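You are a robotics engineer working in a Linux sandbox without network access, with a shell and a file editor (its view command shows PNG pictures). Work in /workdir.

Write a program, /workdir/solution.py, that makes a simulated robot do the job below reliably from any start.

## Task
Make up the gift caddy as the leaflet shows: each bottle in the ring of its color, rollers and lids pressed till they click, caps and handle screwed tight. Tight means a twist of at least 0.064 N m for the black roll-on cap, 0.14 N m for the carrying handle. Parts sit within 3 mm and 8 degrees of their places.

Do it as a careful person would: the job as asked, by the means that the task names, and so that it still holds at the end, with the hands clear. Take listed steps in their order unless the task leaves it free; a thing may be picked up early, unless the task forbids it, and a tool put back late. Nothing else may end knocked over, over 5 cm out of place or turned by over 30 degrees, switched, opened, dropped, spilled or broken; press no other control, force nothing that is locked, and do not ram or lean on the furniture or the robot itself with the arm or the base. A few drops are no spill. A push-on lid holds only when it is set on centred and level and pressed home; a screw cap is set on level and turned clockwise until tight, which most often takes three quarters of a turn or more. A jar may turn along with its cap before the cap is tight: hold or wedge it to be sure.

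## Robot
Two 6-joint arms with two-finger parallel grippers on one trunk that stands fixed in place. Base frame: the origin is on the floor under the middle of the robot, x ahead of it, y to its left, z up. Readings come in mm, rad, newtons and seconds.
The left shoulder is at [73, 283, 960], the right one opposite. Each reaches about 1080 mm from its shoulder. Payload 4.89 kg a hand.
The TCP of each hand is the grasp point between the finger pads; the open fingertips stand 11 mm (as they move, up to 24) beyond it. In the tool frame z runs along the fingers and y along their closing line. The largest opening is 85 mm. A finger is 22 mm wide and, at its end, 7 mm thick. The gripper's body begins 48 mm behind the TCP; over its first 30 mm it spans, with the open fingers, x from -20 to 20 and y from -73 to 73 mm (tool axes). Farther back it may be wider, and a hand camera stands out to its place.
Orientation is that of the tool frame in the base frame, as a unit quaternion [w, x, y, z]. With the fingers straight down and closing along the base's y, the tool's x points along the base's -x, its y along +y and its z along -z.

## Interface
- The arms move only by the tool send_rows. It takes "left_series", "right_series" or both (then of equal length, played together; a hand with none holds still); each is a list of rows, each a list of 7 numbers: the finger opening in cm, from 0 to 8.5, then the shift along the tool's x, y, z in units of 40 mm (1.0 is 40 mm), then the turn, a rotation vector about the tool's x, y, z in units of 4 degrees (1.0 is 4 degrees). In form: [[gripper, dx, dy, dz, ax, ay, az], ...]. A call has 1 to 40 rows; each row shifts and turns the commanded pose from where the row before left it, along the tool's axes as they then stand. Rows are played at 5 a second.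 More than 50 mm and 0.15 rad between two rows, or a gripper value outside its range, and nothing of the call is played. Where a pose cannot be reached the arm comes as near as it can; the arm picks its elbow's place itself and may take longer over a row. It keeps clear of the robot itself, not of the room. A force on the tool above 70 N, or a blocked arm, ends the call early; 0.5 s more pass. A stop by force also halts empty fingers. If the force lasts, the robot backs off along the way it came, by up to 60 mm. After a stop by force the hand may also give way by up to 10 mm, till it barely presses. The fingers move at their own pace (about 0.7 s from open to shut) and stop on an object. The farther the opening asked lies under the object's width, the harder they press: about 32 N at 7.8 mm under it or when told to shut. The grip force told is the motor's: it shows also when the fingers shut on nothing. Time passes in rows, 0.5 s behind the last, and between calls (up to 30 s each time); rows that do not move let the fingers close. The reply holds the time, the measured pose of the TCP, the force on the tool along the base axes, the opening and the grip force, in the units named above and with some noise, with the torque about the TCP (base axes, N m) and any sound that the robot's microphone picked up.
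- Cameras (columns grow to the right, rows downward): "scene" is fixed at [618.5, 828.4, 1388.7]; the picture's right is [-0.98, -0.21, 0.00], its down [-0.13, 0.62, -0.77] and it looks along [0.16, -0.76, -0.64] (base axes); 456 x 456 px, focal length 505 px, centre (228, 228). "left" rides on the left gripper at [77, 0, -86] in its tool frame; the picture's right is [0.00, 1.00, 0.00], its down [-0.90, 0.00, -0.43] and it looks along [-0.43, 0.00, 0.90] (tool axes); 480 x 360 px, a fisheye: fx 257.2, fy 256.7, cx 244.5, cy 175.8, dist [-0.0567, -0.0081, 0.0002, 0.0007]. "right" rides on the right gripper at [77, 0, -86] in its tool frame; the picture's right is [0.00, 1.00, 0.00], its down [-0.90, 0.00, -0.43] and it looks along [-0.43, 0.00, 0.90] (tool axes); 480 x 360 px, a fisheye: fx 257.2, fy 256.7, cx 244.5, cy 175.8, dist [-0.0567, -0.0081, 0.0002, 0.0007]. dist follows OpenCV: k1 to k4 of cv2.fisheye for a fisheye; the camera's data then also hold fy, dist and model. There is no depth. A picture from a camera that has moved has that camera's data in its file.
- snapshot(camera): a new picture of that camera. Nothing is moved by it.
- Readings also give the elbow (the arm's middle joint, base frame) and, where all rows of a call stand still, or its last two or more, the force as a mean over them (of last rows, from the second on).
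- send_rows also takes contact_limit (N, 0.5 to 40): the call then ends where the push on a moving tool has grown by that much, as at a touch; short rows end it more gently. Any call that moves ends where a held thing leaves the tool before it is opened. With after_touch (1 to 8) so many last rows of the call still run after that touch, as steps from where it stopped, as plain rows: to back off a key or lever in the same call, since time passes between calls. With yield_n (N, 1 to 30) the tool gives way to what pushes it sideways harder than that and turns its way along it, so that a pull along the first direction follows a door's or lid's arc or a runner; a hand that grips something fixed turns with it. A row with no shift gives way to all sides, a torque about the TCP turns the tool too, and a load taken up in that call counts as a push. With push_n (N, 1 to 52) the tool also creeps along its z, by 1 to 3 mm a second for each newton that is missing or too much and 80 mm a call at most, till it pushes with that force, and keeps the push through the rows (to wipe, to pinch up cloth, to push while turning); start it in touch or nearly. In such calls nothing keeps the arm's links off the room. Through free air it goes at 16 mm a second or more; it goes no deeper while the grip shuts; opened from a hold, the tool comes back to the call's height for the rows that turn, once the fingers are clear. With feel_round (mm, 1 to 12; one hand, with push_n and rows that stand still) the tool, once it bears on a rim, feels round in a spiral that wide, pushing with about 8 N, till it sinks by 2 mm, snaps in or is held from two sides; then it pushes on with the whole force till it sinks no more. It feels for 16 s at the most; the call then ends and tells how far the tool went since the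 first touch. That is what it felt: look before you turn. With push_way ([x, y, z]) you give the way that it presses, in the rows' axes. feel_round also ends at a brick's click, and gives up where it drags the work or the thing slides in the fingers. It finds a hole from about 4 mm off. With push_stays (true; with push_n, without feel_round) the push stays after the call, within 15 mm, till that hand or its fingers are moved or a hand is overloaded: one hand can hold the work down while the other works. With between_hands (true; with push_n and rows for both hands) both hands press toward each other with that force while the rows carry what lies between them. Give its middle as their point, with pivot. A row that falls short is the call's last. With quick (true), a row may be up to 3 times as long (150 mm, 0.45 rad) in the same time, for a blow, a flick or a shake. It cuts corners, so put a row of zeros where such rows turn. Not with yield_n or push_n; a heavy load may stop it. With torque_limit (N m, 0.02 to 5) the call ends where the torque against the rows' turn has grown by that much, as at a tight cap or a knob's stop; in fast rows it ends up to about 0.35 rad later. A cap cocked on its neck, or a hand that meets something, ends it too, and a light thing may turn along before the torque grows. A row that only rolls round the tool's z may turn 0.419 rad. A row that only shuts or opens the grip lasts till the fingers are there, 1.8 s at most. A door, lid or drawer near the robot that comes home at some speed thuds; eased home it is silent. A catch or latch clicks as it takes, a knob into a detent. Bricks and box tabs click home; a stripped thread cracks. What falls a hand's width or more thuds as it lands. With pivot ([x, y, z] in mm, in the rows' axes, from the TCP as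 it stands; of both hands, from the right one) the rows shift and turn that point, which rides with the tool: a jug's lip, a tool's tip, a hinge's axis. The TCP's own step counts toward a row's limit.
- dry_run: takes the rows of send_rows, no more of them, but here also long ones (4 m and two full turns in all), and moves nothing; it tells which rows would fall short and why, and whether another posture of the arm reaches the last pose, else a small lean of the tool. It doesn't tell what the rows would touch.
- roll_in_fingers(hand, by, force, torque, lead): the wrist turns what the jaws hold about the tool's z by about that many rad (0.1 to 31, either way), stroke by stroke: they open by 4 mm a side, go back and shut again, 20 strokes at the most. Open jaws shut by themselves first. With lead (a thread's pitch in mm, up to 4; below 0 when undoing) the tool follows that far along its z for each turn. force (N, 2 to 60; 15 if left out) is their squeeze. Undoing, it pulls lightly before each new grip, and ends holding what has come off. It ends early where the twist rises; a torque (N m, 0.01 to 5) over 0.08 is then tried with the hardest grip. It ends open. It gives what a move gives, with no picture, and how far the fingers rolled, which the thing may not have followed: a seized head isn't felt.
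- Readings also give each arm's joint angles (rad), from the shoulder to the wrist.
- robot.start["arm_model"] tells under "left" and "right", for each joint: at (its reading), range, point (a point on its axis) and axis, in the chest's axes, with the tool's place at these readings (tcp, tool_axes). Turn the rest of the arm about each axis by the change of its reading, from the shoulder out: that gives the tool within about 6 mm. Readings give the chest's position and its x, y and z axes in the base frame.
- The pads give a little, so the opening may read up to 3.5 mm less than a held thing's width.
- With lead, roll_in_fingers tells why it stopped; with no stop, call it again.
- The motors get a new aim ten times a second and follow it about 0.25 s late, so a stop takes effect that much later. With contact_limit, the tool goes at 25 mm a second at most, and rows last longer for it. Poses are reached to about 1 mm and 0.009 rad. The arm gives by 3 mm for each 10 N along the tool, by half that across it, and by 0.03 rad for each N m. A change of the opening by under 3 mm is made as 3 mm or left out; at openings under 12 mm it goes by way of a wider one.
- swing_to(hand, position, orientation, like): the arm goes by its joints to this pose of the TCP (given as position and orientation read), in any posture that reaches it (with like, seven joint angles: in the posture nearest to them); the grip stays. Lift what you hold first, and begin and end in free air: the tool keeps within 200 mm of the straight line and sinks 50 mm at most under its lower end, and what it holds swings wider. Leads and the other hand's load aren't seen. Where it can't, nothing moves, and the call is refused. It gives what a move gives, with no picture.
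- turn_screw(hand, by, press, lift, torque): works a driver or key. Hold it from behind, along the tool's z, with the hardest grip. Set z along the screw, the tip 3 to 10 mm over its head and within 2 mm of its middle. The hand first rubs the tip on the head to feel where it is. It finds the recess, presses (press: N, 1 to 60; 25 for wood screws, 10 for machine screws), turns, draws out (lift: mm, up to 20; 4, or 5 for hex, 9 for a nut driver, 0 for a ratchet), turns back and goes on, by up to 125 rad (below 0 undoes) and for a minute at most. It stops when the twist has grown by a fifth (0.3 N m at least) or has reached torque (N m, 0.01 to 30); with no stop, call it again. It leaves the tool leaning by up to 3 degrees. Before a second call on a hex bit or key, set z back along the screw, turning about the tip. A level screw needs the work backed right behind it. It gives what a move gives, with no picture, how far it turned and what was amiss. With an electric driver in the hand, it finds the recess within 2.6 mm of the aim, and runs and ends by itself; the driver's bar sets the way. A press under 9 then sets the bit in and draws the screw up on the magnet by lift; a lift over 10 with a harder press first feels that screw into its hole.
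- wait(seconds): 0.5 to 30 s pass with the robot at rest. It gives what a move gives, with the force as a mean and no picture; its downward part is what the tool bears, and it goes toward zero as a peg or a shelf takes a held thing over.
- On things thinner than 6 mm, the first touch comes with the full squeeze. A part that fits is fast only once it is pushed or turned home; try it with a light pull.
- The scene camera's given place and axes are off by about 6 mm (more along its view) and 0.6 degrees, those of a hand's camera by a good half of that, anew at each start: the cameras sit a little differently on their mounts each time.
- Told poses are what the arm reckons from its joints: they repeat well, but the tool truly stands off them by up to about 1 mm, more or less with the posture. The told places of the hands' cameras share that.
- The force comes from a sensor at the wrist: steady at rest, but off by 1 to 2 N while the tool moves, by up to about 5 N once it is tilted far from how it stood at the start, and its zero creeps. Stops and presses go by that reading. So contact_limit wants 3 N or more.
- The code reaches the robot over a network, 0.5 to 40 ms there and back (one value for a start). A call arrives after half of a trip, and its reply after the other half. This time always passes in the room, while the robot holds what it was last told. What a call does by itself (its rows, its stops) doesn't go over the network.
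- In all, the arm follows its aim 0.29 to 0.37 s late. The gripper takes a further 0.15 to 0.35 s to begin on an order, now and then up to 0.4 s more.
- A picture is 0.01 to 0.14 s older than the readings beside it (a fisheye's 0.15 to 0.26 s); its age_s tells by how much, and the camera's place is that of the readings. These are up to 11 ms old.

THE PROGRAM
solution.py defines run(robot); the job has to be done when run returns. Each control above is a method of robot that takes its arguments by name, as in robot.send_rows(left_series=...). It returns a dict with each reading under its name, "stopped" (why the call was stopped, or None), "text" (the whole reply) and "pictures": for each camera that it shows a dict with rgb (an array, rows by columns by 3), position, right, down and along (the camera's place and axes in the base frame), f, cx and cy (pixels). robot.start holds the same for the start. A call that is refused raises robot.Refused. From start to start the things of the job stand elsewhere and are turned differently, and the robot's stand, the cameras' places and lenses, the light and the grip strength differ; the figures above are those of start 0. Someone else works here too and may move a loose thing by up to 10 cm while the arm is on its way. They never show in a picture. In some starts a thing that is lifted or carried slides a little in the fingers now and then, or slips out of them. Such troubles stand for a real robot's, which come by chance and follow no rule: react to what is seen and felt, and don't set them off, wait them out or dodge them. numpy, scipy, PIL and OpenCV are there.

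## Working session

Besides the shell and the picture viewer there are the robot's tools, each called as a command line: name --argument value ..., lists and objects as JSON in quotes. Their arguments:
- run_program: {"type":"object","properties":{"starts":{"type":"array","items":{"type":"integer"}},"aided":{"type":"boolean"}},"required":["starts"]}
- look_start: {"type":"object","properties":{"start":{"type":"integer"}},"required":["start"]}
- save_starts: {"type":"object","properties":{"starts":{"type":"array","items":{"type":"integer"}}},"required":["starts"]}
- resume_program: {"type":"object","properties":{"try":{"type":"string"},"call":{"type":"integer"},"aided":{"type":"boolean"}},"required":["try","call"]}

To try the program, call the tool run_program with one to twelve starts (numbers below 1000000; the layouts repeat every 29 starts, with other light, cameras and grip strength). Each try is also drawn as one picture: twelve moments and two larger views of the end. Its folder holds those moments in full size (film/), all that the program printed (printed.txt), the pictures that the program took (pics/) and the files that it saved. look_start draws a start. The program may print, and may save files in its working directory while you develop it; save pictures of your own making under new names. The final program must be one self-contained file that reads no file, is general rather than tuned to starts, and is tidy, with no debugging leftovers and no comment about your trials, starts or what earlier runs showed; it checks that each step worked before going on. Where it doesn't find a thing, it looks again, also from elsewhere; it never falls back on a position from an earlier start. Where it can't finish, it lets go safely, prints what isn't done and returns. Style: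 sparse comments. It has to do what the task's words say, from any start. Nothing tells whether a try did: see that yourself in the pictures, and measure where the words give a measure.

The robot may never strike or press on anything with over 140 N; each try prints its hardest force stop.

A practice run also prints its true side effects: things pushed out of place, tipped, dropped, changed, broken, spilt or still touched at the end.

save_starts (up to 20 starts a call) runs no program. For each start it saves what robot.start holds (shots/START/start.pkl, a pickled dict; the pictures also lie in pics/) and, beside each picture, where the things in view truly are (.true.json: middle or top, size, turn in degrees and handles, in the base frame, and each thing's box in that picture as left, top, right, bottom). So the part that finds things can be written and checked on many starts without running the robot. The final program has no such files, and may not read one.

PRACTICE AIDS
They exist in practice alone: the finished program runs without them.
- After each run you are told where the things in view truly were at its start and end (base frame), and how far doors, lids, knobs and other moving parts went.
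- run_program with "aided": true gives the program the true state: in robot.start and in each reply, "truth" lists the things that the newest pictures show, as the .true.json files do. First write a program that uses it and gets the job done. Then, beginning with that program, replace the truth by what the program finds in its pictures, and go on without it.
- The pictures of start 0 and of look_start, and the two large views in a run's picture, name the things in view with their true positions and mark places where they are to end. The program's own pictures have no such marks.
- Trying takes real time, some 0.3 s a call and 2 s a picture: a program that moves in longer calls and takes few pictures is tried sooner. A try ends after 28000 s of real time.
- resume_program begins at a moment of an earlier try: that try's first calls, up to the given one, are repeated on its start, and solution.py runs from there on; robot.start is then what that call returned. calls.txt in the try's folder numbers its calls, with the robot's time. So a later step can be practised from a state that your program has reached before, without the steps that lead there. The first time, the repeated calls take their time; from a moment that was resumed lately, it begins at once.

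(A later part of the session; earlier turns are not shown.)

```bash
cd /workdir/src; cat c_vision.py
```

```text
# ---------------------------------------------------------------- seeing

PIXEL = 1 / 257


@lru_cache
def nets():
    """The layers of the two nets. Each is stored as its shape, a scale and a bias for each output, and a byte a weight."""
    data, layers = io.BytesIO(lzma.decompress(base64.b85decode("".join(WEIGHTS.split())))), []
    while head := data.read(4):
        inputs, outputs = map(int, np.frombuffer(head, "<u2"))
        scale, bias = np.frombuffer(data.read(8 * outputs), "<f4").reshape(2, outputs)
        layers.append((np.frombuffer(data.read(inputs * outputs), "i1").reshape(inputs, outputs) * scale, bias))
    return layers[:19], layers[19:]


def convolve(x, layers):
    weights, bias = next(layers)
    if len(weights) > x.shape[2]:
        rows, columns, _ = x.shape
        x = np.pad(x, ((1, 1), (1, 1), (0, 0)))
        x = np.concatenate([x[i:i + rows, j:j + columns] for i in range(3) for j in range(3)], 2)
    return (x.reshape(-1, len(weights)) @ weights + bias).reshape(*x.shape[:2], -1)


def refine(x, layers):
    x = np.maximum(x, 0)
    return x + np.maximum(convolve(x, layers), 0)


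def encode(x, layers, depth):
    levels = []
    for _ in range(depth):
        x = refine(convolve(np.concatenate([x[i::2, j::2] for i in (0, 1) for j in (0, 1)], 2), layers), layers)
        levels.append(x)
    return levels


def segment(rgb):
    """A small U-Net: for each channel, the share of each 2 x 2 pixels that shows it, from 0 to 255."""
    layers, (rows, columns, _) = iter(nets()[0]), rgb.shape
    *levels, x = encode(np.pad(rgb, ((0, -rows % 32), (0, -columns % 32), (0, 0))).astype(np.float32) / 64 - 2, layers, 5)
    for skipped in levels[::-1]:
        x = refine(skipped + convolve(x, layers).repeat(2, 0).repeat(2, 1), layers)
    shares = 255 / (1 + np.exp(-np.clip(convolve(x, layers)[:rows // 2, :columns // 2], -20, 20)))
    return {name: np.rint(shares[..., i]).astype(np.uint8) for i, name in enumerate(CHANNELS)}


Sighting = namedtuple("Sighting", "shift axis shift_spread axis_spread")


def sight_roller(point, view):
    """The second net: how far a roller lies beside the line of sight to a point, and its axis. It looks both ways up."""
    frame, steps, found = upright(unit(point - view.eye)), (np.arange(64) - 31.5) * 0.6, []
    at = view.pixels(point + steps[:, None] * frame[:, 0] + steps[:, None, None] * frame[:, 1])
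    crop = cv2.remap(view.rgb, at.astype(np.float32), None, cv2.INTER_CUBIC).astype(np.float32)
    crop = (crop - 0.7 * crop.mean((0, 1))) / 48
    for way in (1, -1):
        layers = iter(nets()[1])
        found.append(convolve(encode(crop[::way, ::way], layers, 6)[-1], layers)[0, 0] * np.r_[[way] * 4, 1, 1, 1])
    mean = np.mean(found, 0)
    return Sighting(frame[:, :2] @ mean[:2], frame @ unit(mean[2:5]), *np.exp(mean[5:]))


class View:
    """A picture of a hand's camera. The mount is the camera's true pose, seen from its told one."""

    def __init__(self, picture, mount):
        self.mount, self.rgb = mount, np.ascontiguousarray(picture["rgb"])
        axes = np.column_stack([picture[name] for name in ("right", "down", "along")])
        self.told = np.array(picture["position"], float), Rotation.from_matrix(axes).as_matrix()
        self.focal, self.centre = np.array([picture["f"], picture["fy"]]), np.array([picture["cx"], picture["cy"]])
        self.bend = np.r_[picture["dist"][::-1], 1]
        self.maps = segment(self.rgb)
        self.maps.update(colour=self.either(COLOURS), cover=self.either(PARTS + ("robot",)))

    def either(self, channels):
        return np.minimum(sum(self.maps[name].astype(int) for name in channels), 255).astype(np.uint8)

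    @property
    def eye(self):
        return self.told[0] + self.told[1] @ self.mount.p

    @property
    def axes(self):
        return self.told[1] @ self.mount.R

    def pixels(self, points):
        seen = (points - self.eye) @ self.axes
        off = np.hypot(seen[..., 0], seen[..., 1]) + 1e-9
        angle = np.minimum(np.arctan2(off, seen[..., 2]), 1.6)
        return seen[..., :2] * (angle * np.polyval(self.bend, angle ** 2) / off)[..., None] * self.focal + self.centre

    def rays(self, pixels):
        flat = (np.asarray(pixels, float) - self.centre) / self.focal
        angle = off = norm(flat)[..., None] + 1e-9
        for _ in range(8):
            angle = off / np.polyval(self.bend, np.minimum(angle, 1.5) ** 2)
        return np.concatenate([flat * np.sin(angle) / off, np.cos(angle)], -1) @ self.axes.T

    def read(self, points, *channels):
        """The channels' shares at these points. What lies off the picture counts as covered."""
        at = (self.pixels(points) / 2 - 0.25).astype(np.float32).reshape(-1, points.shape[-2], 2)
        return [cv2.remap(self.maps[name], at, None, cv2.INTER_LINEAR, borderValue=255 * (name == "cover"))
                .reshape(points.shape[:-1]) / 255 for name in channels]


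def shows(patch, p, R, eye):
    """Whether the patch, at one or many poses, faces the eye well enough."""
    sight = unit(eye - p - R @ patch.inner.mean(0))
    return patch.facing * dot(sight, R[..., 2]) > 0.25 * abs(patch.facing) - 1e-9


def outline(thing, patch, eye):
    """Points on the patch's outline as the eye sees it, with the outward normals there."""
    hulls = []
    for piece in patch.pieces:
        corners = thing.at(piece) - eye
        seen = corners @ upright(unit(corners.mean(0)))
        if seen[:, 2].min() > 5:
            order = cv2.convexHull((seen[:, :2] / seen[:, 2:]).astype(np.float32), returnPoints=False)[:, 0]
            corners = corners[np.r_[order, order[0]]]
            hulls.append((corners, unit(np.cross(corners[1:], corners[:-1]))))
    points, normals = [np.zeros((0, 3))], [np.zeros((0, 3))]
    for corners, sides in hulls:
        run = np.r_[0, np.cumsum(norm(np.diff(unit(corners), axis=0)))]
        count = int(np.clip(run[-1] / PIXEL / 3, 10, 80))
        at = np.interp((np.arange(count) + 0.5) / count * run[-1], run, np.arange(len(run)))
        side = at.astype(int)
        spots = corners[side] + (at - side)[:, None] * (corners[side + 1] - corners[side])
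        free = spots[:, 2] + eye[2] > thing.hidden_below
        for _, others in hulls:
            if others is not sides:
                free &= ((spots + 0.5 * sides[side]) @ others.T).max(1) > 0
        points.append(spots[free] + eye)
        normals.append(sides[side][free])
    return np.vstack(points), np.vstack(normals)


Edges = namedtuple("Edges", "points normals miss pixel found hidden")


def edges(thing, view, reach):
    """For each outline point, how many pixels farther out the picture's edge lies."""
    steps, rows = np.arange(-reach - 2, reach + 3), [(*np.zeros((2, 0, 3)), *np.zeros((4, 0), bool))]
    for part in SHAPES[thing.kind]:
        points, normals = outline(thing, part, view.eye) if shows(part, thing.p, thing.R, view.eye) else ((), ())
        if not len(points):
            continue
        pixel = norm(points - view.eye) * PIXEL
        lines = points[:, None] + (normals * pixel[:, None])[:, None] * steps[:, None]
        share, cover, own = view.read(lines, part.channel, "cover", SHAPES[thing.kind][0].channel)
        if thing.kind in PARTS:
            cover = cover - own
        elif thing.kind == "pad":
            cover = cover - view.read(lines, "robot")[0]
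        falls = (share[:, 1:-2] >= 0.5) & (share[:, 2:-1] < 0.5)
        i, j = np.arange(len(points)), 1 + np.where(falls, abs(steps[1:-2] + 0.5), np.inf).argmin(1)
        found = falls.any(1)
        miss = steps[j] + (share[i, j] - 0.5) / np.maximum(share[i, j] - share[i, j + 1], 0.01)
        hidden = np.where(found, cover[i, j + 2], cover[:, reach + 2]) > 0.5
        rows.append((points, normals, np.where(found, miss, reach), pixel, found, hidden))
    return Edges(*map(np.concatenate, zip(*rows)))


def slack(shift, tilt, spin=None):
    """How firmly a pose is known: its spread in mm and rad, as weights."""
    spread = np.r_[np.broadcast_to(shift, 3), tilt, tilt, tilt if spin is None else spin]
    return np.diag(spread ** -2.0)


LOOSE = slack(30, 1.0)
ON_TABLE = slack((50, 50, 0.7), 1e-4, 1.0)
FIXED = slack(1e-3, 1e-5)
MOUNT = slack((4, 4, 7), 0.008)


def misses(thing, view, reach):
    """Points of the thing, each with a direction, how far along it the view puts the point, and a weight."""
    if thing.kind == "roller":
        # The axis is told by a point far out on it. Edges are many and err together, so these few weigh more.
        seen, lever, sides = sight_roller(thing.middle, view), 1000, np.array(across(unit(thing.middle - view.eye)))
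        normals, angle = np.array(across(thing.axis)), np.arccos(np.clip(dot(seen.axis, thing.axis), -1, 1))
        spreads = np.repeat([seen.shift_spread, lever * seen.axis_spread], 2)
        return (thing.middle + np.outer([0, 0, lever, lever], thing.axis), np.vstack([sides, normals]),
                np.r_[sides @ seen.shift, lever * angle * unit(normals @ seen.axis)],
                4 / spreads ** 2 / (1 + (seen.axis_spread / 0.15) ** 4))
    seen = edges(thing, view, reach)
    weights = seen.found * np.where(seen.hidden, 0.15, 1) / (1 + (seen.miss / (0.4 * reach)) ** 2) ** 2
    return seen.points, seen.normals, seen.miss * seen.pixel, weights / seen.pixel ** 2


def adjust(priors, pairs, reaches):
    """Moves things and mounts till the things of the (thing, view) pairs lie where the views show them.

    The priors tell what may move, and how firmly it is held to its present pose.
    """
    slot = {thing: np.arange(6) + 6 * i for i, thing in enumerate(priors)}
    first = {thing: (thing.middle, thing.R) for thing in priors}
    for reach in reaches:
        normal = block_diag(*priors.values())
        pull = normal @ np.concatenate([np.r_[middle - thing.middle, turn_of(R @ thing.R.T)]
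                                        for thing, (middle, R) in first.items()])
        for thing, view in pairs:
            points, normals, miss, weights = misses(thing, view, reach)
            index, slopes = slot[thing], [normals, np.cross(points - thing.middle, normals)]
            if view.mount in slot:
                index = np.r_[index, slot[view.mount]]
                slopes += [-normals @ view.axes, np.cross(normals, points - view.eye) @ view.axes]
            slopes = np.hstack(slopes)
            normal[np.ix_(index, index)] += slopes.T * weights @ slopes
            pull[index] += slopes.T * weights @ miss
        step = np.linalg.solve(normal, pull)
        for thing in priors:
            change, middle = step[slot[thing]], thing.middle
            thing.R = turn(change[3:]) @ thing.R
            thing.p = thing.p + middle + change[:3] - thing.middle


def fit(thing, views, prior=LOOSE, reaches=(8, 6, 4, 3, 2, 2)):
    adjust({thing: prior}, [(thing, view) for view in views], reaches)
    return thing


def support(thing, view):
    """How many uncovered outline points lie on an edge, and how many there are. A roller goes by its area."""
    if thing.kind == "roller":
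        share, cover = np.mean(view.read(thing.at(SHAPES["roller"][0].inner), "roller", "cover"), 1)
        seen = sight_roller(thing.middle, view)
        doubt = (norm(seen.shift) / 3) ** 4 + (norm(seen.axis - thing.axis) / 0.5) ** 4 + (seen.axis_spread / 0.25) ** 4
        return 40 * share / (1 + doubt), 40 * (1 - cover + share)
    seen = edges(thing, view, 3)
    good = seen.found / (1 + (seen.miss / 1.5) ** 4)
    return (good * ~seen.hidden).sum(), (~seen.hidden).sum()


def agreement(thing, views):
    good, count = np.sum([support(thing, view) for view in views], 0)
    return good / (count + 6)


def likeness(kind, p, R, views):
    """A quick score of many poses, by what shows at points inside the thing."""
    total = np.zeros(len(p))
    for part in SHAPES[kind]:
        points = p[:, None] + part.inner @ np.swapaxes(R, 1, 2)
        for view in views:
            share, cover, own = view.read(points, part.channel, "cover", SHAPES[kind][0].channel)
            cover = np.maximum(cover - own * (kind in PARTS), 0)
            total += (2 * share + np.minimum(cover, 1 - share) - 1).mean(1) * shows(part, p, R, view.eye) * (
                1 if part is SHAPES[kind][0] else 0.3)
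    return total


def blobs(view, channel, known):
    """The rays through the patches of a channel that the known things do not explain."""
    mask = (view.maps[channel] > 127).astype(np.uint8)
    for thing in known:
        for piece in SHAPES[thing.kind][0].pieces:
            hull = cv2.convexHull(np.rint(view.pixels(thing.at(piece)) / 2).astype(np.int32))
            cv2.fillConvexPoly(mask, hull, 0)
            cv2.polylines(mask, [hull], True, 0, 2)
    _, _, boxes, centres = cv2.connectedComponentsWithStats(mask)
    return [(box[4], view.rays(centre * 2 + 0.5)) for box, centre in zip(boxes[1:], centres[1:]) if box[4] > 10]


AXES = np.array([upright(heading(yaw) * np.sin(tilt) + UP * np.cos(tilt))
                 for tilt, count in ((0, 1), (20, 6), (62, 12), (90, 24), (125, 8), (180, 1))
                 for tilt in [rad(tilt)] for yaw in np.arange(count) * 2 * np.pi / count])


def flipped(thing):
    return thing.moved(thing.at([0, 0, LENGTH[thing.kind]]), upright(-thing.axis))


def facing(point, views, most=6):
    """The nearest views in which nothing of the robot hides the point."""
    point = np.asarray(point, float)[None]
    clear = [view for view in views if view.read(point, "cover", "robot")[1][0] < 0.5
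             and dot(unit(point[0] - view.eye), view.axes[:, 2]) > 0.6
             and (abs(view.pixels(point[0]) - view.centre) < view.centre).all()]
    return sorted(clear, key=lambda view: norm(view.eye - point[0]))[:most]


def presence(thing, views):
    """From -1, where the views show nothing of the thing, to 1 and over. What is covered counts neither way."""
    return likeness(thing.kind, thing.p[None], thing.R[None], views)[0] / len(views)


def merit(thing, views):
    return agreement(thing, views) + presence(thing, views) / 2


def part_near(kind, middles, views):
    """The pose that best explains the views among those round the given middles."""
    middles = np.asarray(middles)
    for spread in (RADIUS[kind] / 2 + LENGTH[kind] / 8, 0):
        R = np.tile(AXES, (len(middles), 1, 1))
        p = middles.repeat(len(AXES), 0) - R[..., 2] * LENGTH[kind] / 2
        score = likeness(kind, p, R, views)
        best = score.argmax()
        steps = np.array(list(itertools.product((-1, 0, 1), (-1, 0, 1), [0])))
        middles = p[best] + R[best, :, 2] * LENGTH[kind] / 2 + steps * spread
    tries = []
    for i in np.argsort(-score):
        if len(tries) < 3 and all(abs(dot(R[i, :, 2], other.axis)) < 0.85 for other in tries):
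            tries.append(Thing(kind, p[i], R[i]))
    best = max((fit(thing, views, reaches=(10, 7, 5, 3)) for thing in tries), key=lambda thing: merit(thing, views))
    return max((fit(thing, views) for thing in (best, flipped(best))), key=lambda thing: merit(thing, views))


def overlap(thing, other):
    if thing.kind != other.kind:
        return False
    return norm(thing.middle - other.middle) < max(RADIUS[thing.kind] * 1.2, LENGTH[thing.kind] / 4)


def find_parts(kind, views, known=(), wanted=lambda point: True):
    """All parts of a kind that at least two views agree on, with their merits."""
    found, tried = {}, []
    while True:
        leads = []
        for view in views:
            for area, ray in blobs(view, kind, [*known, *found]):
                line = view.eye + ray * ((TABLE + np.arange(8, 40 + LENGTH[kind], 7) - view.eye[2]) / ray[2])[:, None]
                if ray[2] < -0.3 and wanted(line[2]) and all(norm(line - point).min() > 8 for point in tried):
                    leads.append((area * min(norm(line[2] - view.eye), 300) ** 2, line))
        if not leads or len(tried) > 40:
            return found
        line = max(leads, key=lambda lead: lead[0])[1]
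        tried.append(line[2])
        near = facing(line[2], views)
        if len(near) < 2:
            continue
        thing = part_near(kind, line, near)
        witnesses = sum(good > 0.5 * count > 3 for good, count in (support(thing, view) for view in near))
        if witnesses > 1 and thing.middle[2] > TABLE and not any(overlap(thing, other) for other in [*known, *found]):
            found[thing] = merit(thing, near)


def colour_votes(points, views):
    return sum(np.mean(view.read(points, *COLOURS), 1) for view in views)


def find_flat(kind, views, within):
    """A thing that stands flat on the table, searched for over a box of x and y."""
    spacing, count = 30, 24
    (x0, x1), (y0, y1) = within
    places = np.array(list(itertools.product(np.arange(x0, x1, spacing), np.arange(y0, y1, spacing), [TABLE])))
    turns = turn(UP * (np.arange(count) * 2 * np.pi / count)[:, None])
    own = SHAPES[kind][0]
    corners = np.vstack(own.pieces)
    probes = np.vstack([corners * [0.8, 0.8, 1], corners * [0.8, 0, 1], corners * [0, 0.8, 1], own.inner])
    score = sum(view.read(places[:, None] + probes * [0.6, 0.6, 1], own.channel)[0].mean(1) for view in views)
    places = places[np.argsort(-score)[:25]]
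    p, R = places.repeat(count, 0), np.tile(turns, (len(places), 1, 1))
    score = sum(view.read(p[:, None] + probes @ np.swapaxes(R, 1, 2), own.channel)[0].mean(1) for view in views)
    first = fit(Thing(kind, p[score.argmax()], R[score.argmax()]), views, ON_TABLE, (30, 20, 14, 10))
    tries = [fit(first.moved(first.p, first.R @ quarter), views, ON_TABLE, (20, 14, 10, 6, 4, 3))
             for quarter in turns[::count // 4]]
    return max(tries, key=lambda thing: merit(thing, views))
```

```bash
cd /workdir/src; cat e_robot.py f_scene.py
```

```text
# ---------------------------------------------------------------- the hands

ROW_SHIFT, LOADED_ROW_SHIFT, ROW_TURN, SQUEEZE = 45.0, 28.0, 0.14, 8.0


class Link:
    """The robot, with its latest readings and a count of the clicks that it has heard."""

    def __init__(self, robot):
        self.robot, self.readings, self.clicks = robot, dict(robot.start), 0

    def call(self, control, **arguments):
        try:
            reply = getattr(self.robot, control)(**arguments)
        except self.robot.Refused as refusal:
            raise Trouble(f"a call was refused: {refusal}") from None
        self.readings.update(reply)
        self.clicks += any(sound in str(reply.get("heard")) for sound in ("snap", "click"))
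        return reply


class Hand:
    """An arm with its gripper and camera. p and R are the pose last asked for; the load is in the tool's frame."""

    def __init__(self, link, name):
        self.link, self.name = link, name
        self.arm = Arm(link.robot.start, name)
        self.mount = Thing("mount", np.zeros(3), np.eye(3))
        self.opening, self.load, self.misses, self.busy = min(self.width, 85.0), None, 0, False
        self.sync()
        self.first_pads = pads(self.p, self.R, self.width)

    def reading(self, name):
        return np.array(self.link.readings[f"{self.name}_{name}"], float)

    @property
    def width(self):
        return float(np.clip(self.reading("gripper_width"), 0, 86))

    def measured(self):
        return self.reading("position"), Rotation.from_quat(self.reading("orientation")[[1, 2, 3, 0]]).as_matrix()

    def sync(self):
        self.p, self.R = self.measured()

    def holds(self):
        return self.reading("grasp_force") > 8 and self.width > self.opening + 3

    def carried(self):
        p, R = self.measured()
        return self.load.moved(p + R @ self.load.p, R @ self.load.R)

    def take(self, part):
        p, R = self.measured()
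        self.load = part.moved((part.p - p) @ R, R.T @ part.R)

    def shape(self, opening=None):
        """Balls in the tool frame that cover the hand and its load, now and at another opening."""
        openings = {round(min(width, 85)) for width in (self.width, self.width if opening is None else opening)}
        return np.vstack([*map(hand_balls, openings), *([skin(self.load)] if self.load else [])])

    def body(self, *poses, opening=None):
        """Balls that cover the arm, as it stands or at the given poses."""
        return np.vstack([balls for p, R in poses or [(self.p, self.R)]
                          for balls in (carry(self.shape(opening), p, R), self.arm.balls(self.arm.joints(p, R)[0]))])

    def play(self, poses, rest=0, **limits):
        """Goes through the poses, one a row, and rests for some rows. Tells whether a limit ended it."""
        poses = poses + [poses[-1]] * rest
        for first in range(0, len(poses), 40):
            rows = []
            for p, R in poses[first:first + 40]:
                shift, twist = (p - self.p) @ self.R / 40, np.degrees(turn_of(self.R.T @ R)) / 4
                rows.append([round(float(value), 6) for value in (self.opening / 10, *shift, *twist)])
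                self.p, self.R = p, R
            try:
                stopped = self.link.call("send_rows", **{self.name + "_series": rows}, **limits)["stopped"]
            except Trouble:
                self.sync()
                raise
            if stopped:
                self.sync()
            if self.load and not self.holds():
                raise Trouble(f"the {self.load.kind} slipped out of the fingers")
            if stopped and not limits:
                raise Trouble(stopped)
            if stopped:
                return True
        return False

    def move(self, p, R=None, step=ROW_SHIFT / 2, rest=0, **limits):
        twist = turn_of(self.R.T @ (self.R if R is None else R))
        count = int(max(norm(p - self.p) / step, norm(twist) / ROW_TURN)) + 1
        return self.play([(self.p + (p - self.p) * f, self.R @ turn(twist * f))
                          for f in np.arange(1, count + 1) / count], rest, **limits)

    def settle(self, p, R=None):
        """Goes to a pose in free air and takes out what is left of the miss."""
        R = self.R if R is None else R
        for _ in range(2):
            self.move(p, R, rest=2)
            self.sync()
            if norm(self.p - p) < 0.25 and norm(turn_of(self.R.T @ R)) < 0.004:
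                break

    def follow(self, legs):
        poses = [(self.p, self.R)]
        for leg in legs:
            p, R = self.arm.pose(leg)
            effort = np.maximum(norm(np.diff(p, axis=0)) / (LOADED_ROW_SHIFT if self.load else ROW_SHIFT),
                                norm(turn_of(np.swapaxes(R[:-1], 1, 2) @ R[1:])) / ROW_TURN)
            run = np.r_[0, np.cumsum(effort + 1e-9)]
            # The last row of each leg is a short one, so that the arm does not cut the corner.
            ease = min(0.3, run[-1] / 2)
            marks = np.r_[np.linspace(0, run[-1] - ease, 2 + int(run[-1] - ease))[1:], run[-1]]
            share = np.interp(marks, run, np.linspace(0, 1, len(run)))
            poses += zip(*self.arm.pose(leg[0] + (leg[-1] - leg[0]) * share[:, None]))
        self.play(poses[1:] or poses, rest=2)
        self.sync()

    def grip(self, opening):
        self.opening = float(np.clip(opening, 0, 85))
        self.play([(self.p, self.R)], rest=2)

    def push(self):
        """The upward force on the tool. It is exact after rows of rest."""
        return self.reading("mean force")[2]

    def wrench(self):
        return np.array([self.reading("force"), self.reading("torque")])

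    def twist(self, point, zero):
        """The torque about the vertical through a point, beyond an earlier wrench."""
        force, torque = self.wrench() - zero
        return (torque + np.cross(self.measured()[0] - point, force) / 1000)[2]

    def look(self):
        return View(self.link.call("snapshot", camera=self.name)["pictures"][self.name], self.mount)
# ---------------------------------------------------------------- what is known of the table

Site = namedtuple("Site", "kind at colour")
# Heights of a part's foot over the table: where it meets its seat, is surely in it, is let go, and ends.
Seat = namedtuple("Seat", "mouth inside release home host")
HOLE = Seat(24.8, 18, 9.8, 9, None)
SEATS = {
    "bottle": HOLE, "roller": Seat(83, 81.5, 78.5, 75.3, "bottle"), "cap": Seat(97, 79.6, 76.6, 71.5, "bottle"),
    "pot": HOLE, "lid": Seat(44, 40.5, 37.5, 35.2, "pot"), "dipper": HOLE, "handle": Seat(24.8, 21.2, 18.2, 11.5, None),
}
SITES = ([Site(kind, at, colour) for kind in PARTS[:3] for at, colour in zip(RINGS, COLOURS)]
         + [Site(kind, at, None) for kind in ("pot", "lid") for at in WELLS]
         + [Site("dipper", DIPPER_HOLE, None), Site("handle", INSERT, None)])
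COUNT = {kind: sum(site.kind == kind for site in SITES) for kind in PARTS}

CELL = 10
GRID = np.stack(np.meshgrid(np.arange(450.0, 1250, CELL), np.arange(-850.0, 850, CELL), TABLE, indexing="ij"), -1)[:, :, 0]
REACH = (600, 1050), (-600, 600)
TRUNK = box((-500, -200, 0), (230, 200, 1100))


def top_view(views, *channels):
    """For each cell of the table's plane, the share of the views that show one of the channels there."""
    total = weight = 0
    for view in views:
        cover, *shares = view.read(GRID, "cover", *channels)
        near = (cover < 0.5) / norm(GRID - view.eye) ** 4
        total, weight = total + near * sum(shares), weight + near
    return total / (weight + 1e-13)


def witnessed(part, views):
    return sum(good > 0.5 * count > 3 for good, count in (support(part, view) for view in views))


def rested(part, views):
    """The part, set level if it plainly stands or lies flat on the table or on a board."""
    if LENGTH[part.kind] > 50 and part.axis[2] < -0.7:
        part = fit(flipped(part), views)
    tilt, doubt = np.arcsin(np.clip(part.axis[2], -1, 1)), rad({"roller": 15, "pot": 4, "lid": 4}.get(part.kind, 7))
    if abs(tilt) > np.pi / 2 - doubt:
        axis, height = UP * np.sign(tilt), LENGTH[part.kind] / 2
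    elif abs(tilt) < doubt and part.kind not in ("dipper", "handle"):
        axis, height = unit(part.axis * [1, 1, 0]), RADIUS[part.kind]
    else:
        return part
    for level in (TABLE, TABLE + BOARD_SIZE[2]):
        if abs(part.middle[2] - height - level) < 3:
            middle = np.r_[part.middle[:2], level + height]
            part = part.moved(middle - axis * LENGTH[part.kind] / 2, upright(axis))
            return fit(part, views, slack((5, 5, 1e-3), 1e-4, 1), (3, 2, 2))
    return part


class Scene:
    def __init__(self, wall):
        self.caddy, self.boards, self.leaflet, self.bare = None, [], None, None
        self.loose, self.seated = {}, {}
        # Till the table has been seen, the hands stay high, near, and no farther right than they began.
        self.bounds = np.hstack([TRUNK, box((560, -1500, 0), (1500, 1500, TABLE + 155)),
                                 box((950, -1500, 0), (1500, 1500, 1100)), box((-500, -1500, 0), (1500, wall, 2500))])

    def seat(self, site, height=None):
        """The part as it sits on a site, or as it would with its foot at some height."""
        local = self.seated.get(site, np.r_[site.at, SEATS[site.kind].home])
        hidden = {"roller": SEATS["roller"].mouth, "cap": 0, "lid": 0}.get(site.kind, CADDY_SIZE[2])
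        foot = self.caddy.at(local if height is None else [*local[:2], height])
        return Thing(site.kind, foot, np.eye(3), site.colour, self.caddy.p[2] + hidden)

    def solids(self, *without):
        things = [self.caddy, self.leaflet, *self.boards, *self.loose]
        things += [self.seat(site) for site in self.seated if site not in without]
        return np.hstack([self.bounds] + [solids_of(thing) for thing in things if thing and thing not in without])

    def missing(self):
        """How many parts are known neither on the table nor in the caddy."""
        return (Counter(COUNT) - Counter(thing.kind for thing in [*self.loose, *self.seated])).total()

    def find_caddy(self, views):
        caddy = find_flat("caddy", views, REACH)
        if agreement(caddy, facing(caddy.p, views) or views) < 0.12:
            raise Trouble("the caddy was not seen")
        self.caddy = caddy

    def track_caddy(self, views):
        """Follows the caddy's small moves, and tells whether it is still about there."""
        caddy = fit(self.caddy.moved(self.caddy.p, self.caddy.R), views, slack((5, 5, 0.1), 1e-4, 0.05), (14, 9, 6, 4, 3, 2))
        if agreement(caddy, views) > 0.4:
            self.caddy = caddy
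        return self.caddy is caddy

    def survey(self, views):
        """Finds the table, the wall along its right edge, the leaflet, the boards and the parts."""
        top = top_view(views, "table", "board")
        x, y = GRID[:, 0, 0], GRID[0, :, 1]
        front = x[(top[:, abs(y) < 500].mean(1) > 0.5).argmax()] - CELL
        beside = y[top[(x > front + CELL) & (x < front + 250)].mean(0) < 0.4]
        right, left = beside[beside < -400].max(initial=y[0]) + CELL, beside[beside > 400].min(initial=y[-1])
        table = (x[:, None] > front) & (y >= right) & (y < left)
        self.bare = table & ((top > 0.5) | (top_view(views, "caddy", "stand") > 0.3))
        self.bounds = np.hstack([TRUNK, box((front, -1500, 0), (1500, 1500, TABLE)),
                                 box((-500, -1500, 0), (1500, right + 5, 2500)),
                                 box((-500, -1500, 0), (front + 30, right + 35, 2500))])
        self.leaflet = find_leaflet(table & (top_view(views, "leaflet") > 0.6), views)
        self.boards = find_boards(GRID[table & (top_view(views, "board") > 0.5)], views)
        self.refresh(views)

    def refresh(self, views, centre=None, radius=130):
        """Brings the loose parts up to date, everywhere or round a point."""
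        def near(point):
            return centre is None or norm((point - centre)[:2]) < radius

        for part in list(self.loose):
            seen = facing(part.middle, views)
            if near(part.middle) and len(seen) > 1:
                again = fit(part.moved(part.p, part.R), seen, slack(1, 0.05), (5, 3, 2))
                good, count = np.sum([support(again, view) for view in seen], 0)
                if good < 0.35 * count - 3 and presence(again, seen) < 0.15:
                    del self.loose[part]
        for kind in PARTS:
            known = [part for part in [*self.loose, *map(self.seat, self.seated)] if part.kind == kind]
            for part in find_parts(kind, views, known, near):
                self.enter(part, facing(part.middle, views, 8))

    def enter(self, part, views):
        """Enters a loose part, unless better ones leave no room for it."""
        part = rested(part, views)
        if part.kind == "bottle":
            part.colour = COLOURS[colour_votes(part.at(SHAPES["bottle"][1].inner), views).argmax()]
        self.loose[part] = merit(part, views)
        kept = {}
        for other in sorted(self.loose, key=self.loose.get, reverse=True):
            rivals = [thing for thing in [*kept, *map(self.seat, self.seated)] if clash(other, thing)]
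            if not rivals and (self.loose[other] > 0.9 or sum(thing.kind == other.kind for thing in [*kept, *self.seated])
                               < COUNT[other.kind]):
                kept[other] = self.loose[other]
        self.loose = kept
        return part

    def examine(self, part, views):
        """The part's pose from close views, or None if it is gone."""
        self.loose.pop(part, None)
        tries = [fit(part.moved(part.p, part.R), views), fit(flipped(part), views),
                 part_near(part.kind, [part.middle], views)]
        best = max(tries, key=lambda thing: merit(thing, views) + 0.03 * (thing is tries[0]))
        if witnessed(best, views) < 2 or norm(best.middle - part.middle) > 25:
            return None
        best = self.enter(best, views)
        return best if best in self.loose else None

    def spots(self, part, side):
        """A few free, level places for a part, well apart from each other and rather on one side."""
        solids, size, options = self.solids(part), LENGTH[part.kind] / 2 + 40, []
        cells = GRID.reshape(-1, 3)
        bare = self.bare.ravel() | (cdist(cells[:, :2], [part.middle[:2]])[:, 0] < LENGTH[part.kind] / 2)
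        inland = cv2.distanceTransform(bare.reshape(self.bare.shape).astype(np.uint8), cv2.DIST_L2, 5).ravel() * CELL
        on_board = np.max([(BOARD_SIZE - abs(board.local(cells)))[:, :2].min(1) for board in self.boards] or [0 * inland], 0)
        for level, space in ((TABLE, inland - 5), (TABLE + BOARD_SIZE[2], np.minimum(inland, 1.6 * on_board))):
            places = np.column_stack([cells[:, :2], np.tile([level + 6, 0], (len(cells), 1))])[:, None]
            above = solids[solids["p"][:, 2] + solids["extent"][:, 2] > level + 3]
            space = np.minimum(space, room(places, above, most=size))
            options += [(space[i] - 0.06 * norm(cells[i, :2] - [740, side * 230]), np.r_[cells[i, :2], level])
                        for i in np.flatnonzero(space > size - 22)]
        chosen = []
        for _, spot in sorted(options, key=lambda option: -option[0]):
            if len(chosen) < 4 and all(norm(spot - other) > 70 for other in chosen):
                chosen.append(spot)
        return chosen


def clash(thing, other):
    if thing.kind == other.kind:
        return overlap(thing, other)
    return any(room(np.r_[a.middle, 0][None], solids_of(b)) <= 0 for a, b in ((thing, other), (other, thing)))


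def find_leaflet(mask, views):
    labels = cv2.connectedComponents(mask.astype(np.uint8))[1]
    cells = GRID[mask & (labels == np.bincount(labels[mask], minlength=1).argmax())]
    if len(cells) < 150:
        return None
    foot = cells[cells[:, 0] < np.percentile(cells[:, 0], 2) + 60]
    tries = [fit(Thing("leaflet", [foot[:, 0].min() + 10, foot[:, 1].mean() + aside, TABLE], np.eye(3)), views,
                 slack((50, 50, 0.01), 1e-4, 0.3), (30, 25, 20, 14, 10, 6, 4)) for aside in (-60, 0, 60)]
    return max(tries, key=lambda thing: agreement(thing, views))


def find_boards(cells, views):
    boards = []
    while len(boards) < len(STANDS) and len(cells) > 150:
        crowd = cdist(cells, cells) < BOARD_SIZE[0] * 1.3
        group = cells[crowd[crowd.sum(1).argmax()]]
        centre, _, degrees = cv2.minAreaRect(group[:, :2].astype(np.float32))
        near = facing(np.r_[centre, TABLE], views, 10) or views
        tries = [fit(Thing(kind, [*centre, TABLE], turn(UP * rad(degrees + 90 * quarter))), near,
                     slack((50, 50, 0.01), 1e-4, 1), (14, 10, 6, 4, 3, 2)) for kind in STANDS for quarter in range(4)]
        boards.append(max(tries, key=lambda thing: merit(thing, near)))
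        cells = cells[(abs(boards[-1].local(cells)) - BOARD_SIZE)[:, :2].max(1) > 25]
    return boards
```

```bash
cd /workdir/src; sed -n 1,380p g_job.py
```

```text
# ---------------------------------------------------------------- moving and looking

SLIM = 20.0
AROUND = np.arange(12) * np.pi / 6


class Cell:
    """The two hands over the table."""

    def __init__(self, robot):
        self.link = Link(robot)
        self.hands = [Hand(self.link, name) for name in HANDS]
        right = self.hands[1].body()
        self.scene = Scene((right[:, 1] - right[:, 3]).min() - TRAVEL_ROOM - 5)

    def other(self, hand):
        return self.hands[hand is self.hands[0]]

    def travel(self, hand, p, R, opening=None, then=(), shove=True):
        """Takes a hand to a pose. The other makes room for the way there, and for the poses that follow."""
        other = self.other(hand)
        for last in (False, True) if shove and not other.busy else (True,):
            if last or gap(hand.body((p, R), *then), other.body()) > TRAVEL_ROOM - 5:
                legs = route(hand.arm, (hand.p, hand.R), (p, R), hand.shape(opening), self.scene.solids(), other.body(),
                             LOADED_CRUISE if hand.load else CRUISE)
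                if legs is not None:
                    hand.opening = hand.opening if opening is None else opening
                    return hand.follow(legs)
            if not last:
                self.park_all(other, hand)
        raise Trouble(f"the {hand.name} hand has no free way")

    def park(self, hand):
        self.travel(hand, np.array([480, SIDE[hand.name] * 330, 1060.0]), downward(), shove=False)

    def park_all(self, hand, blocker):
        """Parks a hand, and before it the other if that is in the way."""
        try:
            self.park(hand)
        except Trouble:
            self.park(blocker)
            self.park(hand)

    def vantage(self, hand, target, wanted, distances, earlier=(), others=None, floor=CRUISE - 15):
        """A free pose for looking at a target from about one of the wanted directions, but not as before."""
        p, R, eye, q = lookouts(hand.arm, target, [*distances, 1.25 * max(distances), 1.6 * max(distances)])
        sight, now = unit(eye - target), hand.arm.joints(hand.p, hand.R)[0]
        cost = 4 * (1 - (sight @ wanted.T).max(1)) + norm(eye - target) / 70 + 0.2 * abs(q - now).max(1)
        for view in earlier:
            cost += 8 * np.maximum(sight @ unit(view.eye - target) - 0.7, 0)
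        solids, best = self.scene.solids(), None
        for batch in np.array_split(np.argsort(cost), len(cost) // 30 + 1):
            if not len(batch) or best and best[0] < cost[batch[0]]:
                break
            balls = carry(hand_balls(SLIM), p[batch], R[batch])
            clear = np.minimum(room(balls, solids, others), room(hand.arm.balls(q[batch]), solids, others))
            line = target + sight[batch, None] * np.arange(32, min(distances) - 10, 8)[:, None]
            hidden = room(np.concatenate([line, np.zeros_like(line[..., :1])], -1), solids, others) < 3
            free = (clear > TRAVEL_ROOM) & ((balls[..., 2] - balls[..., 3]).min(1) > floor)
            costs = np.where(free, cost[batch] + 2 * hidden, np.inf)
            if costs.min() < (best[0] if best else np.inf):
                best = costs.min(), batch[costs.argmin()]
        if not best:
            raise Trouble(f"the {hand.name} hand has no place to look from")
        return p[best[1]], R[best[1]]

    def look_at(self, hand, target, wanted, distances, earlier=(), others=None, floor=CRUISE - 15):
        other = self.other(hand)
        if others is None and (other.busy or other.load):
            others = other.body()
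        self.travel(hand, *self.vantage(hand, target, wanted, distances, earlier, others, floor), SLIM, shove=others is None)
        return hand.look()

    def sweep(self, turned=0.0):
        """Looks over the whole table, each hand over its own half."""
        for hand in self.hands:
            side = SIDE[hand.name]
            for x, y, bearing in ((700, 420, -150), (830, 440, -100), (950, 350, 180), (930, 150, 150),
                                  (820, 240, 100), (700, 180, 160)):
                try:
                    yield self.look_at(hand, np.array([x, side * y, TABLE + 15]),
                                       sights(62, side * rad(bearing) + turned), (230, 270, 320))
                except Trouble:
                    continue

    def circle(self, hand, count, distances=(220, 260, 310), elevation=58):
        """Views of the caddy from several sides."""
        views = []
        for _ in range(count):
            with suppress(Trouble):
                views.append(self.look_at(hand, self.scene.caddy.at([0, 0, 35]), sights(elevation, *AROUND), distances, views))
        if not views:
            raise Trouble("the caddy cannot be looked at")
        return views

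    def survey(self, turned=0.0):
        """Finds everything on the table, and how the cameras truly sit."""
        scene, pictures = self.scene, self.link.robot.start["pictures"]
        views = list(self.sweep(turned))
        scene.find_caddy(views)
        close = [view for hand in self.hands[::-1] for view in self.circle(hand, 3)]
        scene.find_caddy(close)
        priors = {scene.caddy: ON_TABLE, **{hand.mount: MOUNT for hand in self.hands}}
        pairs = [(scene.caddy, view) for view in close + facing(scene.caddy.p, views)]
        for hand in self.hands:
            view = View(pictures[hand.name], hand.mount)
            for pad in hand.first_pads:
                priors[pad] = FIXED
                pairs.append((pad, view))
        adjust(priors, pairs, (12, 9, 7, 5, 3, 2, 2))
        if agreement(scene.caddy, close) < 0.6:
            raise Trouble("the cameras do not agree on the caddy")
        scene.survey(views + close)

    def search(self, found, *turns):
        """Sweeps the table from one side after another till something is found, and returns that."""
        views, looks = [], itertools.chain(*map(self.sweep, turns))
        while not found() and (more := list(itertools.islice(looks, 6))):
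            views += more
            self.scene.track_caddy(facing(self.scene.caddy.p, views) or views)
            self.scene.refresh(views)
        return found()

    def regain_caddy(self):
        hand = min(self.hands, key=lambda hand: bool(hand.load))
        views = self.circle(hand, 3, (280, 330, 380))
        self.scene.find_caddy(views)
        self.scene.refresh(views)

    def withdraw(self, hand):
        """Gets a hand out from among the things, up or back, whichever has more room."""
        hand.sync()
        if hand.load and not hand.holds():
            hand.load = None
        if hand.p[2] > CRUISE + 90:
            return
        solids, balls = self.scene.solids(), hand.shape()
        ends = [hand.p + way * HOVER * far for far in (1, 0.5) for way in (UP, -hand.R[:, 2], unit(UP - hand.R[:, 2]))]
        ends = [end for end in ends if hand.arm.joints(end, hand.R)[1] > -0.03]
        if ends:
            hand.move(max(ends, key=lambda end: room(carry(balls, end, hand.R), solids, self.other(hand).body())),
                      step=5, rest=1, contact_limit=25)
            hand.sync()


# ---------------------------------------------------------------- the job

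# The pitch, how far the hand bears down and aside, the twist (N m) taken as tight, and the least and most turn till then.
Thread = namedtuple("Thread", "pitch bearing wedge tight least most")
THREADS = {"cap": Thread(3.0, 1.2, 0, 0.15, 7.5, 20), "handle": Thread(1.25, 2.5, 0, 0.21, 22, 50)}
WEDGED_CAP = Thread(3.0, 6.5, 5.5, 0.09, 12, 24)
PRESSED = ("roller", "lid")
# Where to feel for a seat, along the pads and across them. Across them a load's place is better known.
PROBES = sorted(((0.9 * (i + j % 2 / 2), 0.8 * j) for i in range(-5, 6) for j in range(-2, 3)),
                key=lambda offset: np.hypot(offset[0], 1.6 * offset[1]))
FIRM = 0.2, 0.002
STEPS = 14


def title(site):
    return " ".join(filter(None, (site.colour, site.kind)))


def held_slack(R, shift, tilt):
    """How firmly the pose of a part is known that can slide and swing between the pads."""
    axes = block_diag(R, R)
    return axes @ np.diag(np.array([shift, 0.05, shift, 0.002, tilt, 0.002]) ** -2.0) @ axes.T


class Job(Cell):
    def __init__(self, robot):
        super().__init__(robot)
        self.done, self.clicked, self.turned, self.steps, self.unfound = set(), set(), {}, Counter(), 0

    def suits(self, part, site):
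        return part.kind == site.kind and (part.kind != "bottle" or part.colour == site.colour)

    def seat_station(self, hand, site, solids, choice=None):
        seat = SEATS[site.kind]
        return Station(hand.arm, self.scene.seat(site, seat.release), solids, choice, rise=seat.mouth - seat.release + 25)

    def direct(self, part, site, solids, limit):
        """The best hand and plan for taking a part straight to its site."""
        best = None
        for hand in self.hands:
            here = Station(hand.arm, part, solids)
            if here.least.min() < limit and (plan := best_plan(here, self.seat_station(hand, site, solids), limit=limit)):
                best, limit = (plan, hand, part), plan.cost
        return best

    def layovers(self, hand, part, site):
        """Poses in which to put a part down, with the cost of taking it on to its site from there."""
        solids, found = self.scene.solids(part), []
        for spot in self.scene.spots(part, SIDE[hand.name]):
            for pose in resting_poses(part, spot):
                if room(skin(pose) + [0, 0, 5, 0], solids) > 2.5:
                    onward = site and self.direct(pose, site, solids, 7)
                    found.append(((onward[0].cost if onward else 9) + 0.7 * (pose.axis[2] < 0.5), pose))
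        return sorted(found, key=lambda option: option[0])

    def indirect(self, part, site):
        """The best hand and plan for taking a part to a place from which it can go on."""
        solids, best, limit = self.scene.solids(part), None, 24.0
        for hand in sorted(self.hands, key=lambda hand: -SIDE[hand.name] * part.p[1]):
            here = Station(hand.arm, part, solids)
            if best or not (alone := best_plan(here)):
                continue
            for onward, pose in self.layovers(hand, part, site):
                if onward + alone.cost + 0.5 < limit and (
                        plan := best_plan(here, Station(hand.arm, pose, solids), limit=limit - onward)):
                    best, limit = (plan, hand, part), plan.cost + onward
        return best

    def choose(self, parts, site):
        """The plan, hand and part with which to go on. A part in the way is moved first."""
        best, limit = None, 5.6
        for part in parts if site else ():
            if option := self.direct(part, site, self.scene.solids(part), limit):
                best, limit = option, option[0].cost
        for part in parts:
            best = best or self.indirect(part, site)
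        for part in parts if site else ():
            for other in sorted(self.scene.loose, key=lambda other: norm(other.middle - part.middle))[1:4]:
                solids = self.scene.solids(part, other)
                if not best and any(best_plan(Station(hand.arm, part, solids)) for hand in self.hands):
                    best = self.indirect(other, None)
        if not best:
            raise Trouble(f"no grasp reaches the {parts[0].kind}")
        return best

    def find(self, site):
        """The loose parts that suit a site. Whatever has gone missing is looked for first, as it may be in the way."""
        scene = self.scene
        self.search(lambda: scene.missing() <= self.unfound, np.pi / 2, 0)
        self.unfound = scene.missing()
        parts = self.search(lambda: [part for part in scene.loose if self.suits(part, site)], np.pi, -np.pi / 2, 0.7)
        if not parts:
            self.steps[site] += STEPS // 3
            raise Trouble(f"no {title(site)} was found")
        return parts

    def fetch(self, site):
        """Looks closely at a part for the site and picks it up."""
        scene = self.scene
        _, hand, part = self.choose(self.find(site), site)
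        onward, bearing, views = site if self.suits(part, site) else None, azimuth(part.axis), []
        for _ in range(2):
            wanted = sights(50, *bearing + (AROUND if abs(part.axis[2]) > 0.9 else
                                            np.array([0.6, -0.6, np.pi + 0.6, np.pi - 0.6])))
            views.append(self.look_at(hand, part.middle, wanted, (165, 190, 230), views))
        scene.boards = [fit(board, views, slack((1, 1, 1e-3), 1e-5, 0.01), (6, 4, 3))
                        if norm(board.p - part.p) < 220 else board for board in scene.boards]
        for _ in range(3):
            kind, middle = part.kind, part.middle
            part = scene.examine(part, views)
            scene.refresh(views, middle)
            if not part:
                raise Trouble(f"the {kind} is not where it was")
            if onward and not self.suits(part, site):
                raise Trouble("the bottle has another colour")
            (_, grasp, (stance, *_)), hand, part = self.choose([part], onward)
            self.travel(hand, stance.p - stance.R[:, 2] * STANDOFF, stance.R, stance.opening,
                        [(stance.p, stance.R), (stance.p + UP * HOVER, stance.R)])
            views.append(hand.look())
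            seen = rested(fit(part.moved(part.p, part.R), views), views)
            good, count = support(seen, views[-1])
            if good < 0.3 * count - 3 and presence(seen, views[-1:]) < 0.4:
                del scene.loose[part]
                raise Trouble(f"the {kind} is not where it was")
            swing = np.cross(part.axis, seen.axis)
            if norm(seen.middle - part.middle) + norm(swing) * 12 < 3.5:
                del scene.loose[part]
                scene.loose[seen] = 1.0
                p = seen.middle + turn(swing) @ (stance.p - part.middle)
                return self.pick(hand, seen, p, turn(swing) @ stance.R, grasp.width)
        raise Trouble(f"the pose of the {part.kind} stays unclear")

    def pick(self, hand, part, p, R, width):
        """Takes a part. Unless that works, the pose stays on the arm's list of snags, which plans avoid."""
        opening = hand.opening
        hand.arm.snags.append((p, R))
        hand.settle(p - R[:, 2] * 32, R)
        if hand.move(p, R, step=4, rest=1, contact_limit=5):
            if norm(hand.p - p) > 3:
                raise Trouble(f"the fingers met something on the way to the {part.kind}")
            hand.move(hand.p + UP * 0.8)
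        hand.grip(width - SQUEEZE)
        if not hand.holds():
            hand.grip(opening)
            raise Trouble(f"the fingers missed the {part.kind}")
        hand.take(part)
        hand.misses, hand.arm.snags = 0, []
        del self.scene.loose[part]
        if abs(hand.load.axis[1]) < 0.3:
            hand.load = hand.load.moved(hand.load.p * [1, 0, 1], upright(unit(hand.load.axis * [1, 0, 1])))
        if hand.move(hand.p + UP * HOVER, step=5, rest=2, contact_limit=15):
            raise Trouble(f"the {part.kind} is caught")
        hand.sync()
        return hand

    def read_load(self, hand, views):
        """The load as the hand took it, unless the views plainly show that it has slid or swung."""
        part, R = hand.carried(), hand.measured()[1]
        best, least = part, agreement(fit(hand.carried(), views, held_slack(R, *FIRM), (5, 3, 2)), views)
        for tilt, gain in ((FIRM[1], 0.08), (0.3, 0.15)) if least < 0.85 else ():
            tries = [fit(part.moved(part.p - UP * slide, part.R), views, held_slack(R, 6, tilt), (14, 10, 7, 5, 3, 2))
                     for slide in (0, 10)]
            score, seen = max(((agreement(seen, views), seen) for seen in tries), key=lambda option: option[0])
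            if score > max(least + gain, 0.5):
                best, least = seen, score
        return best

    def aim(self, hand, foot, axis, R):
        """The tool pose nearest to R that gives the load a foot and an axis."""
        R = Rotation.align_vectors(axis, R @ hand.load.axis)[0].as_matrix() @ R
        return foot - R @ hand.load.p, R

    def let_go(self, hand, opening):
        hand.load = None
        hand.grip(opening)
        hand.move(hand.p - hand.R[:, 2] * STANDOFF, step=10, rest=2)
        hand.sync()

    def makeshifts(self, hand, part):
        """Poses from which a part that cannot be laid flat topples by itself, the lowest first."""
        for cost, slope in enumerate((15, -15, 30, -30, 45, -45, 60, -60, 90, -90)):
            for spot in self.scene.spots(part, SIDE[hand.name]):
                yield from ((20 + cost, pose) for pose in slanted_poses(part, spot, slope))

    def put_down(self, hand, site):
        """Leaves the load on a free spot, if possible so that it can be taken to the site from there."""
        part, solids, best = hand.carried(), self.scene.solids(), None
        choice = [grasp_of(hand.load, hand.width)]
        for onward, pose in itertools.chain(self.layovers(hand, part, site), self.makeshifts(hand, part)):
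            if best and onward + 0.5 > best[0]:
                break
            pose = pose.moved(pose.p + UP, pose.R)
            stance = Station(hand.arm, pose, solids, choice).stance(0)
            if stance and (not best or onward + stance.cost < best[0]):
                best = onward + stance.cost, pose, stance
        if not best:
            raise Trouble(f"there is no place for the {part.kind}")
        _, pose, stance = best
        p, R = stance.p, stance.R
        self.travel(hand, p + UP * HOVER, R, then=[(p, R), (p - R[:, 2] * STANDOFF, R)])
        if not hand.move(p + UP * 3, R, step=3, rest=2, contact_limit=6):
            free = hand.push()
            while hand.push() < free + 1 and hand.p[2] > p[2] - 4:
                hand.move(hand.p - UP * 1.5, rest=3)
        self.scene.loose[pose.moved(pose.p - UP, pose.R)] = 1.0
        self.let_go(hand, stance.opening)

    def gauge(self, hand, site, views):
        """Measures the load against its seat in the views of both hands. Returns the seat's x and y."""
        scene = self.scene
        if not scene.track_caddy(views):
            raise CaddyMoved
        part, host = self.read_load(hand, views), site._replace(kind=SEATS[site.kind].host)
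        views[1].mount = views[1].mount.moved(views[1].mount.p, views[1].mount.R)
        priors = {part: held_slack(hand.R, *FIRM), scene.caddy: slack((2, 2, 0.1), 1e-4, 0.02), views[1].mount: slack(0.4, 0.001)}
        if host.kind:
            below = scene.seat(host)
            priors[below] = slack((0.3, 0.3, 0.05), 1e-3)
        adjust(priors, [(thing, view) for thing in priors if thing.kind != "mount" for view in views], (5, 4, 3, 2, 2))
        if agreement(part, views) > 0.5:
            hand.take(part)
        if host.kind and agreement(below, views) > 0.5:
            offset = scene.caddy.local(below.p)[:2] - site.at
            scene.seated[host][:2] = site.at + offset / max(1, norm(offset) / 0.7)
        return scene.seat(host if host.kind else site).p * [1, 1, 0]

    def probe(self, hand, p, R, seat):
        """Lowers the load from 2 mm over its seat. If it meets a rim, it comes back up."""
        hand.move(p, R, rest=2)
        free, floor = hand.push(), p - UP * (seat.mouth + 2)
        if not hand.move(p - UP * 4.5, R, step=1.5, rest=3, contact_limit=22) and hand.push() < free + 2.5:
            hand.move(floor + UP * seat.release, R, step=2, rest=2, contact_limit=7)
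            if hand.measured()[0][2] < floor[2] + seat.inside:
                return True
        hand.move(p, R, step=5)
```

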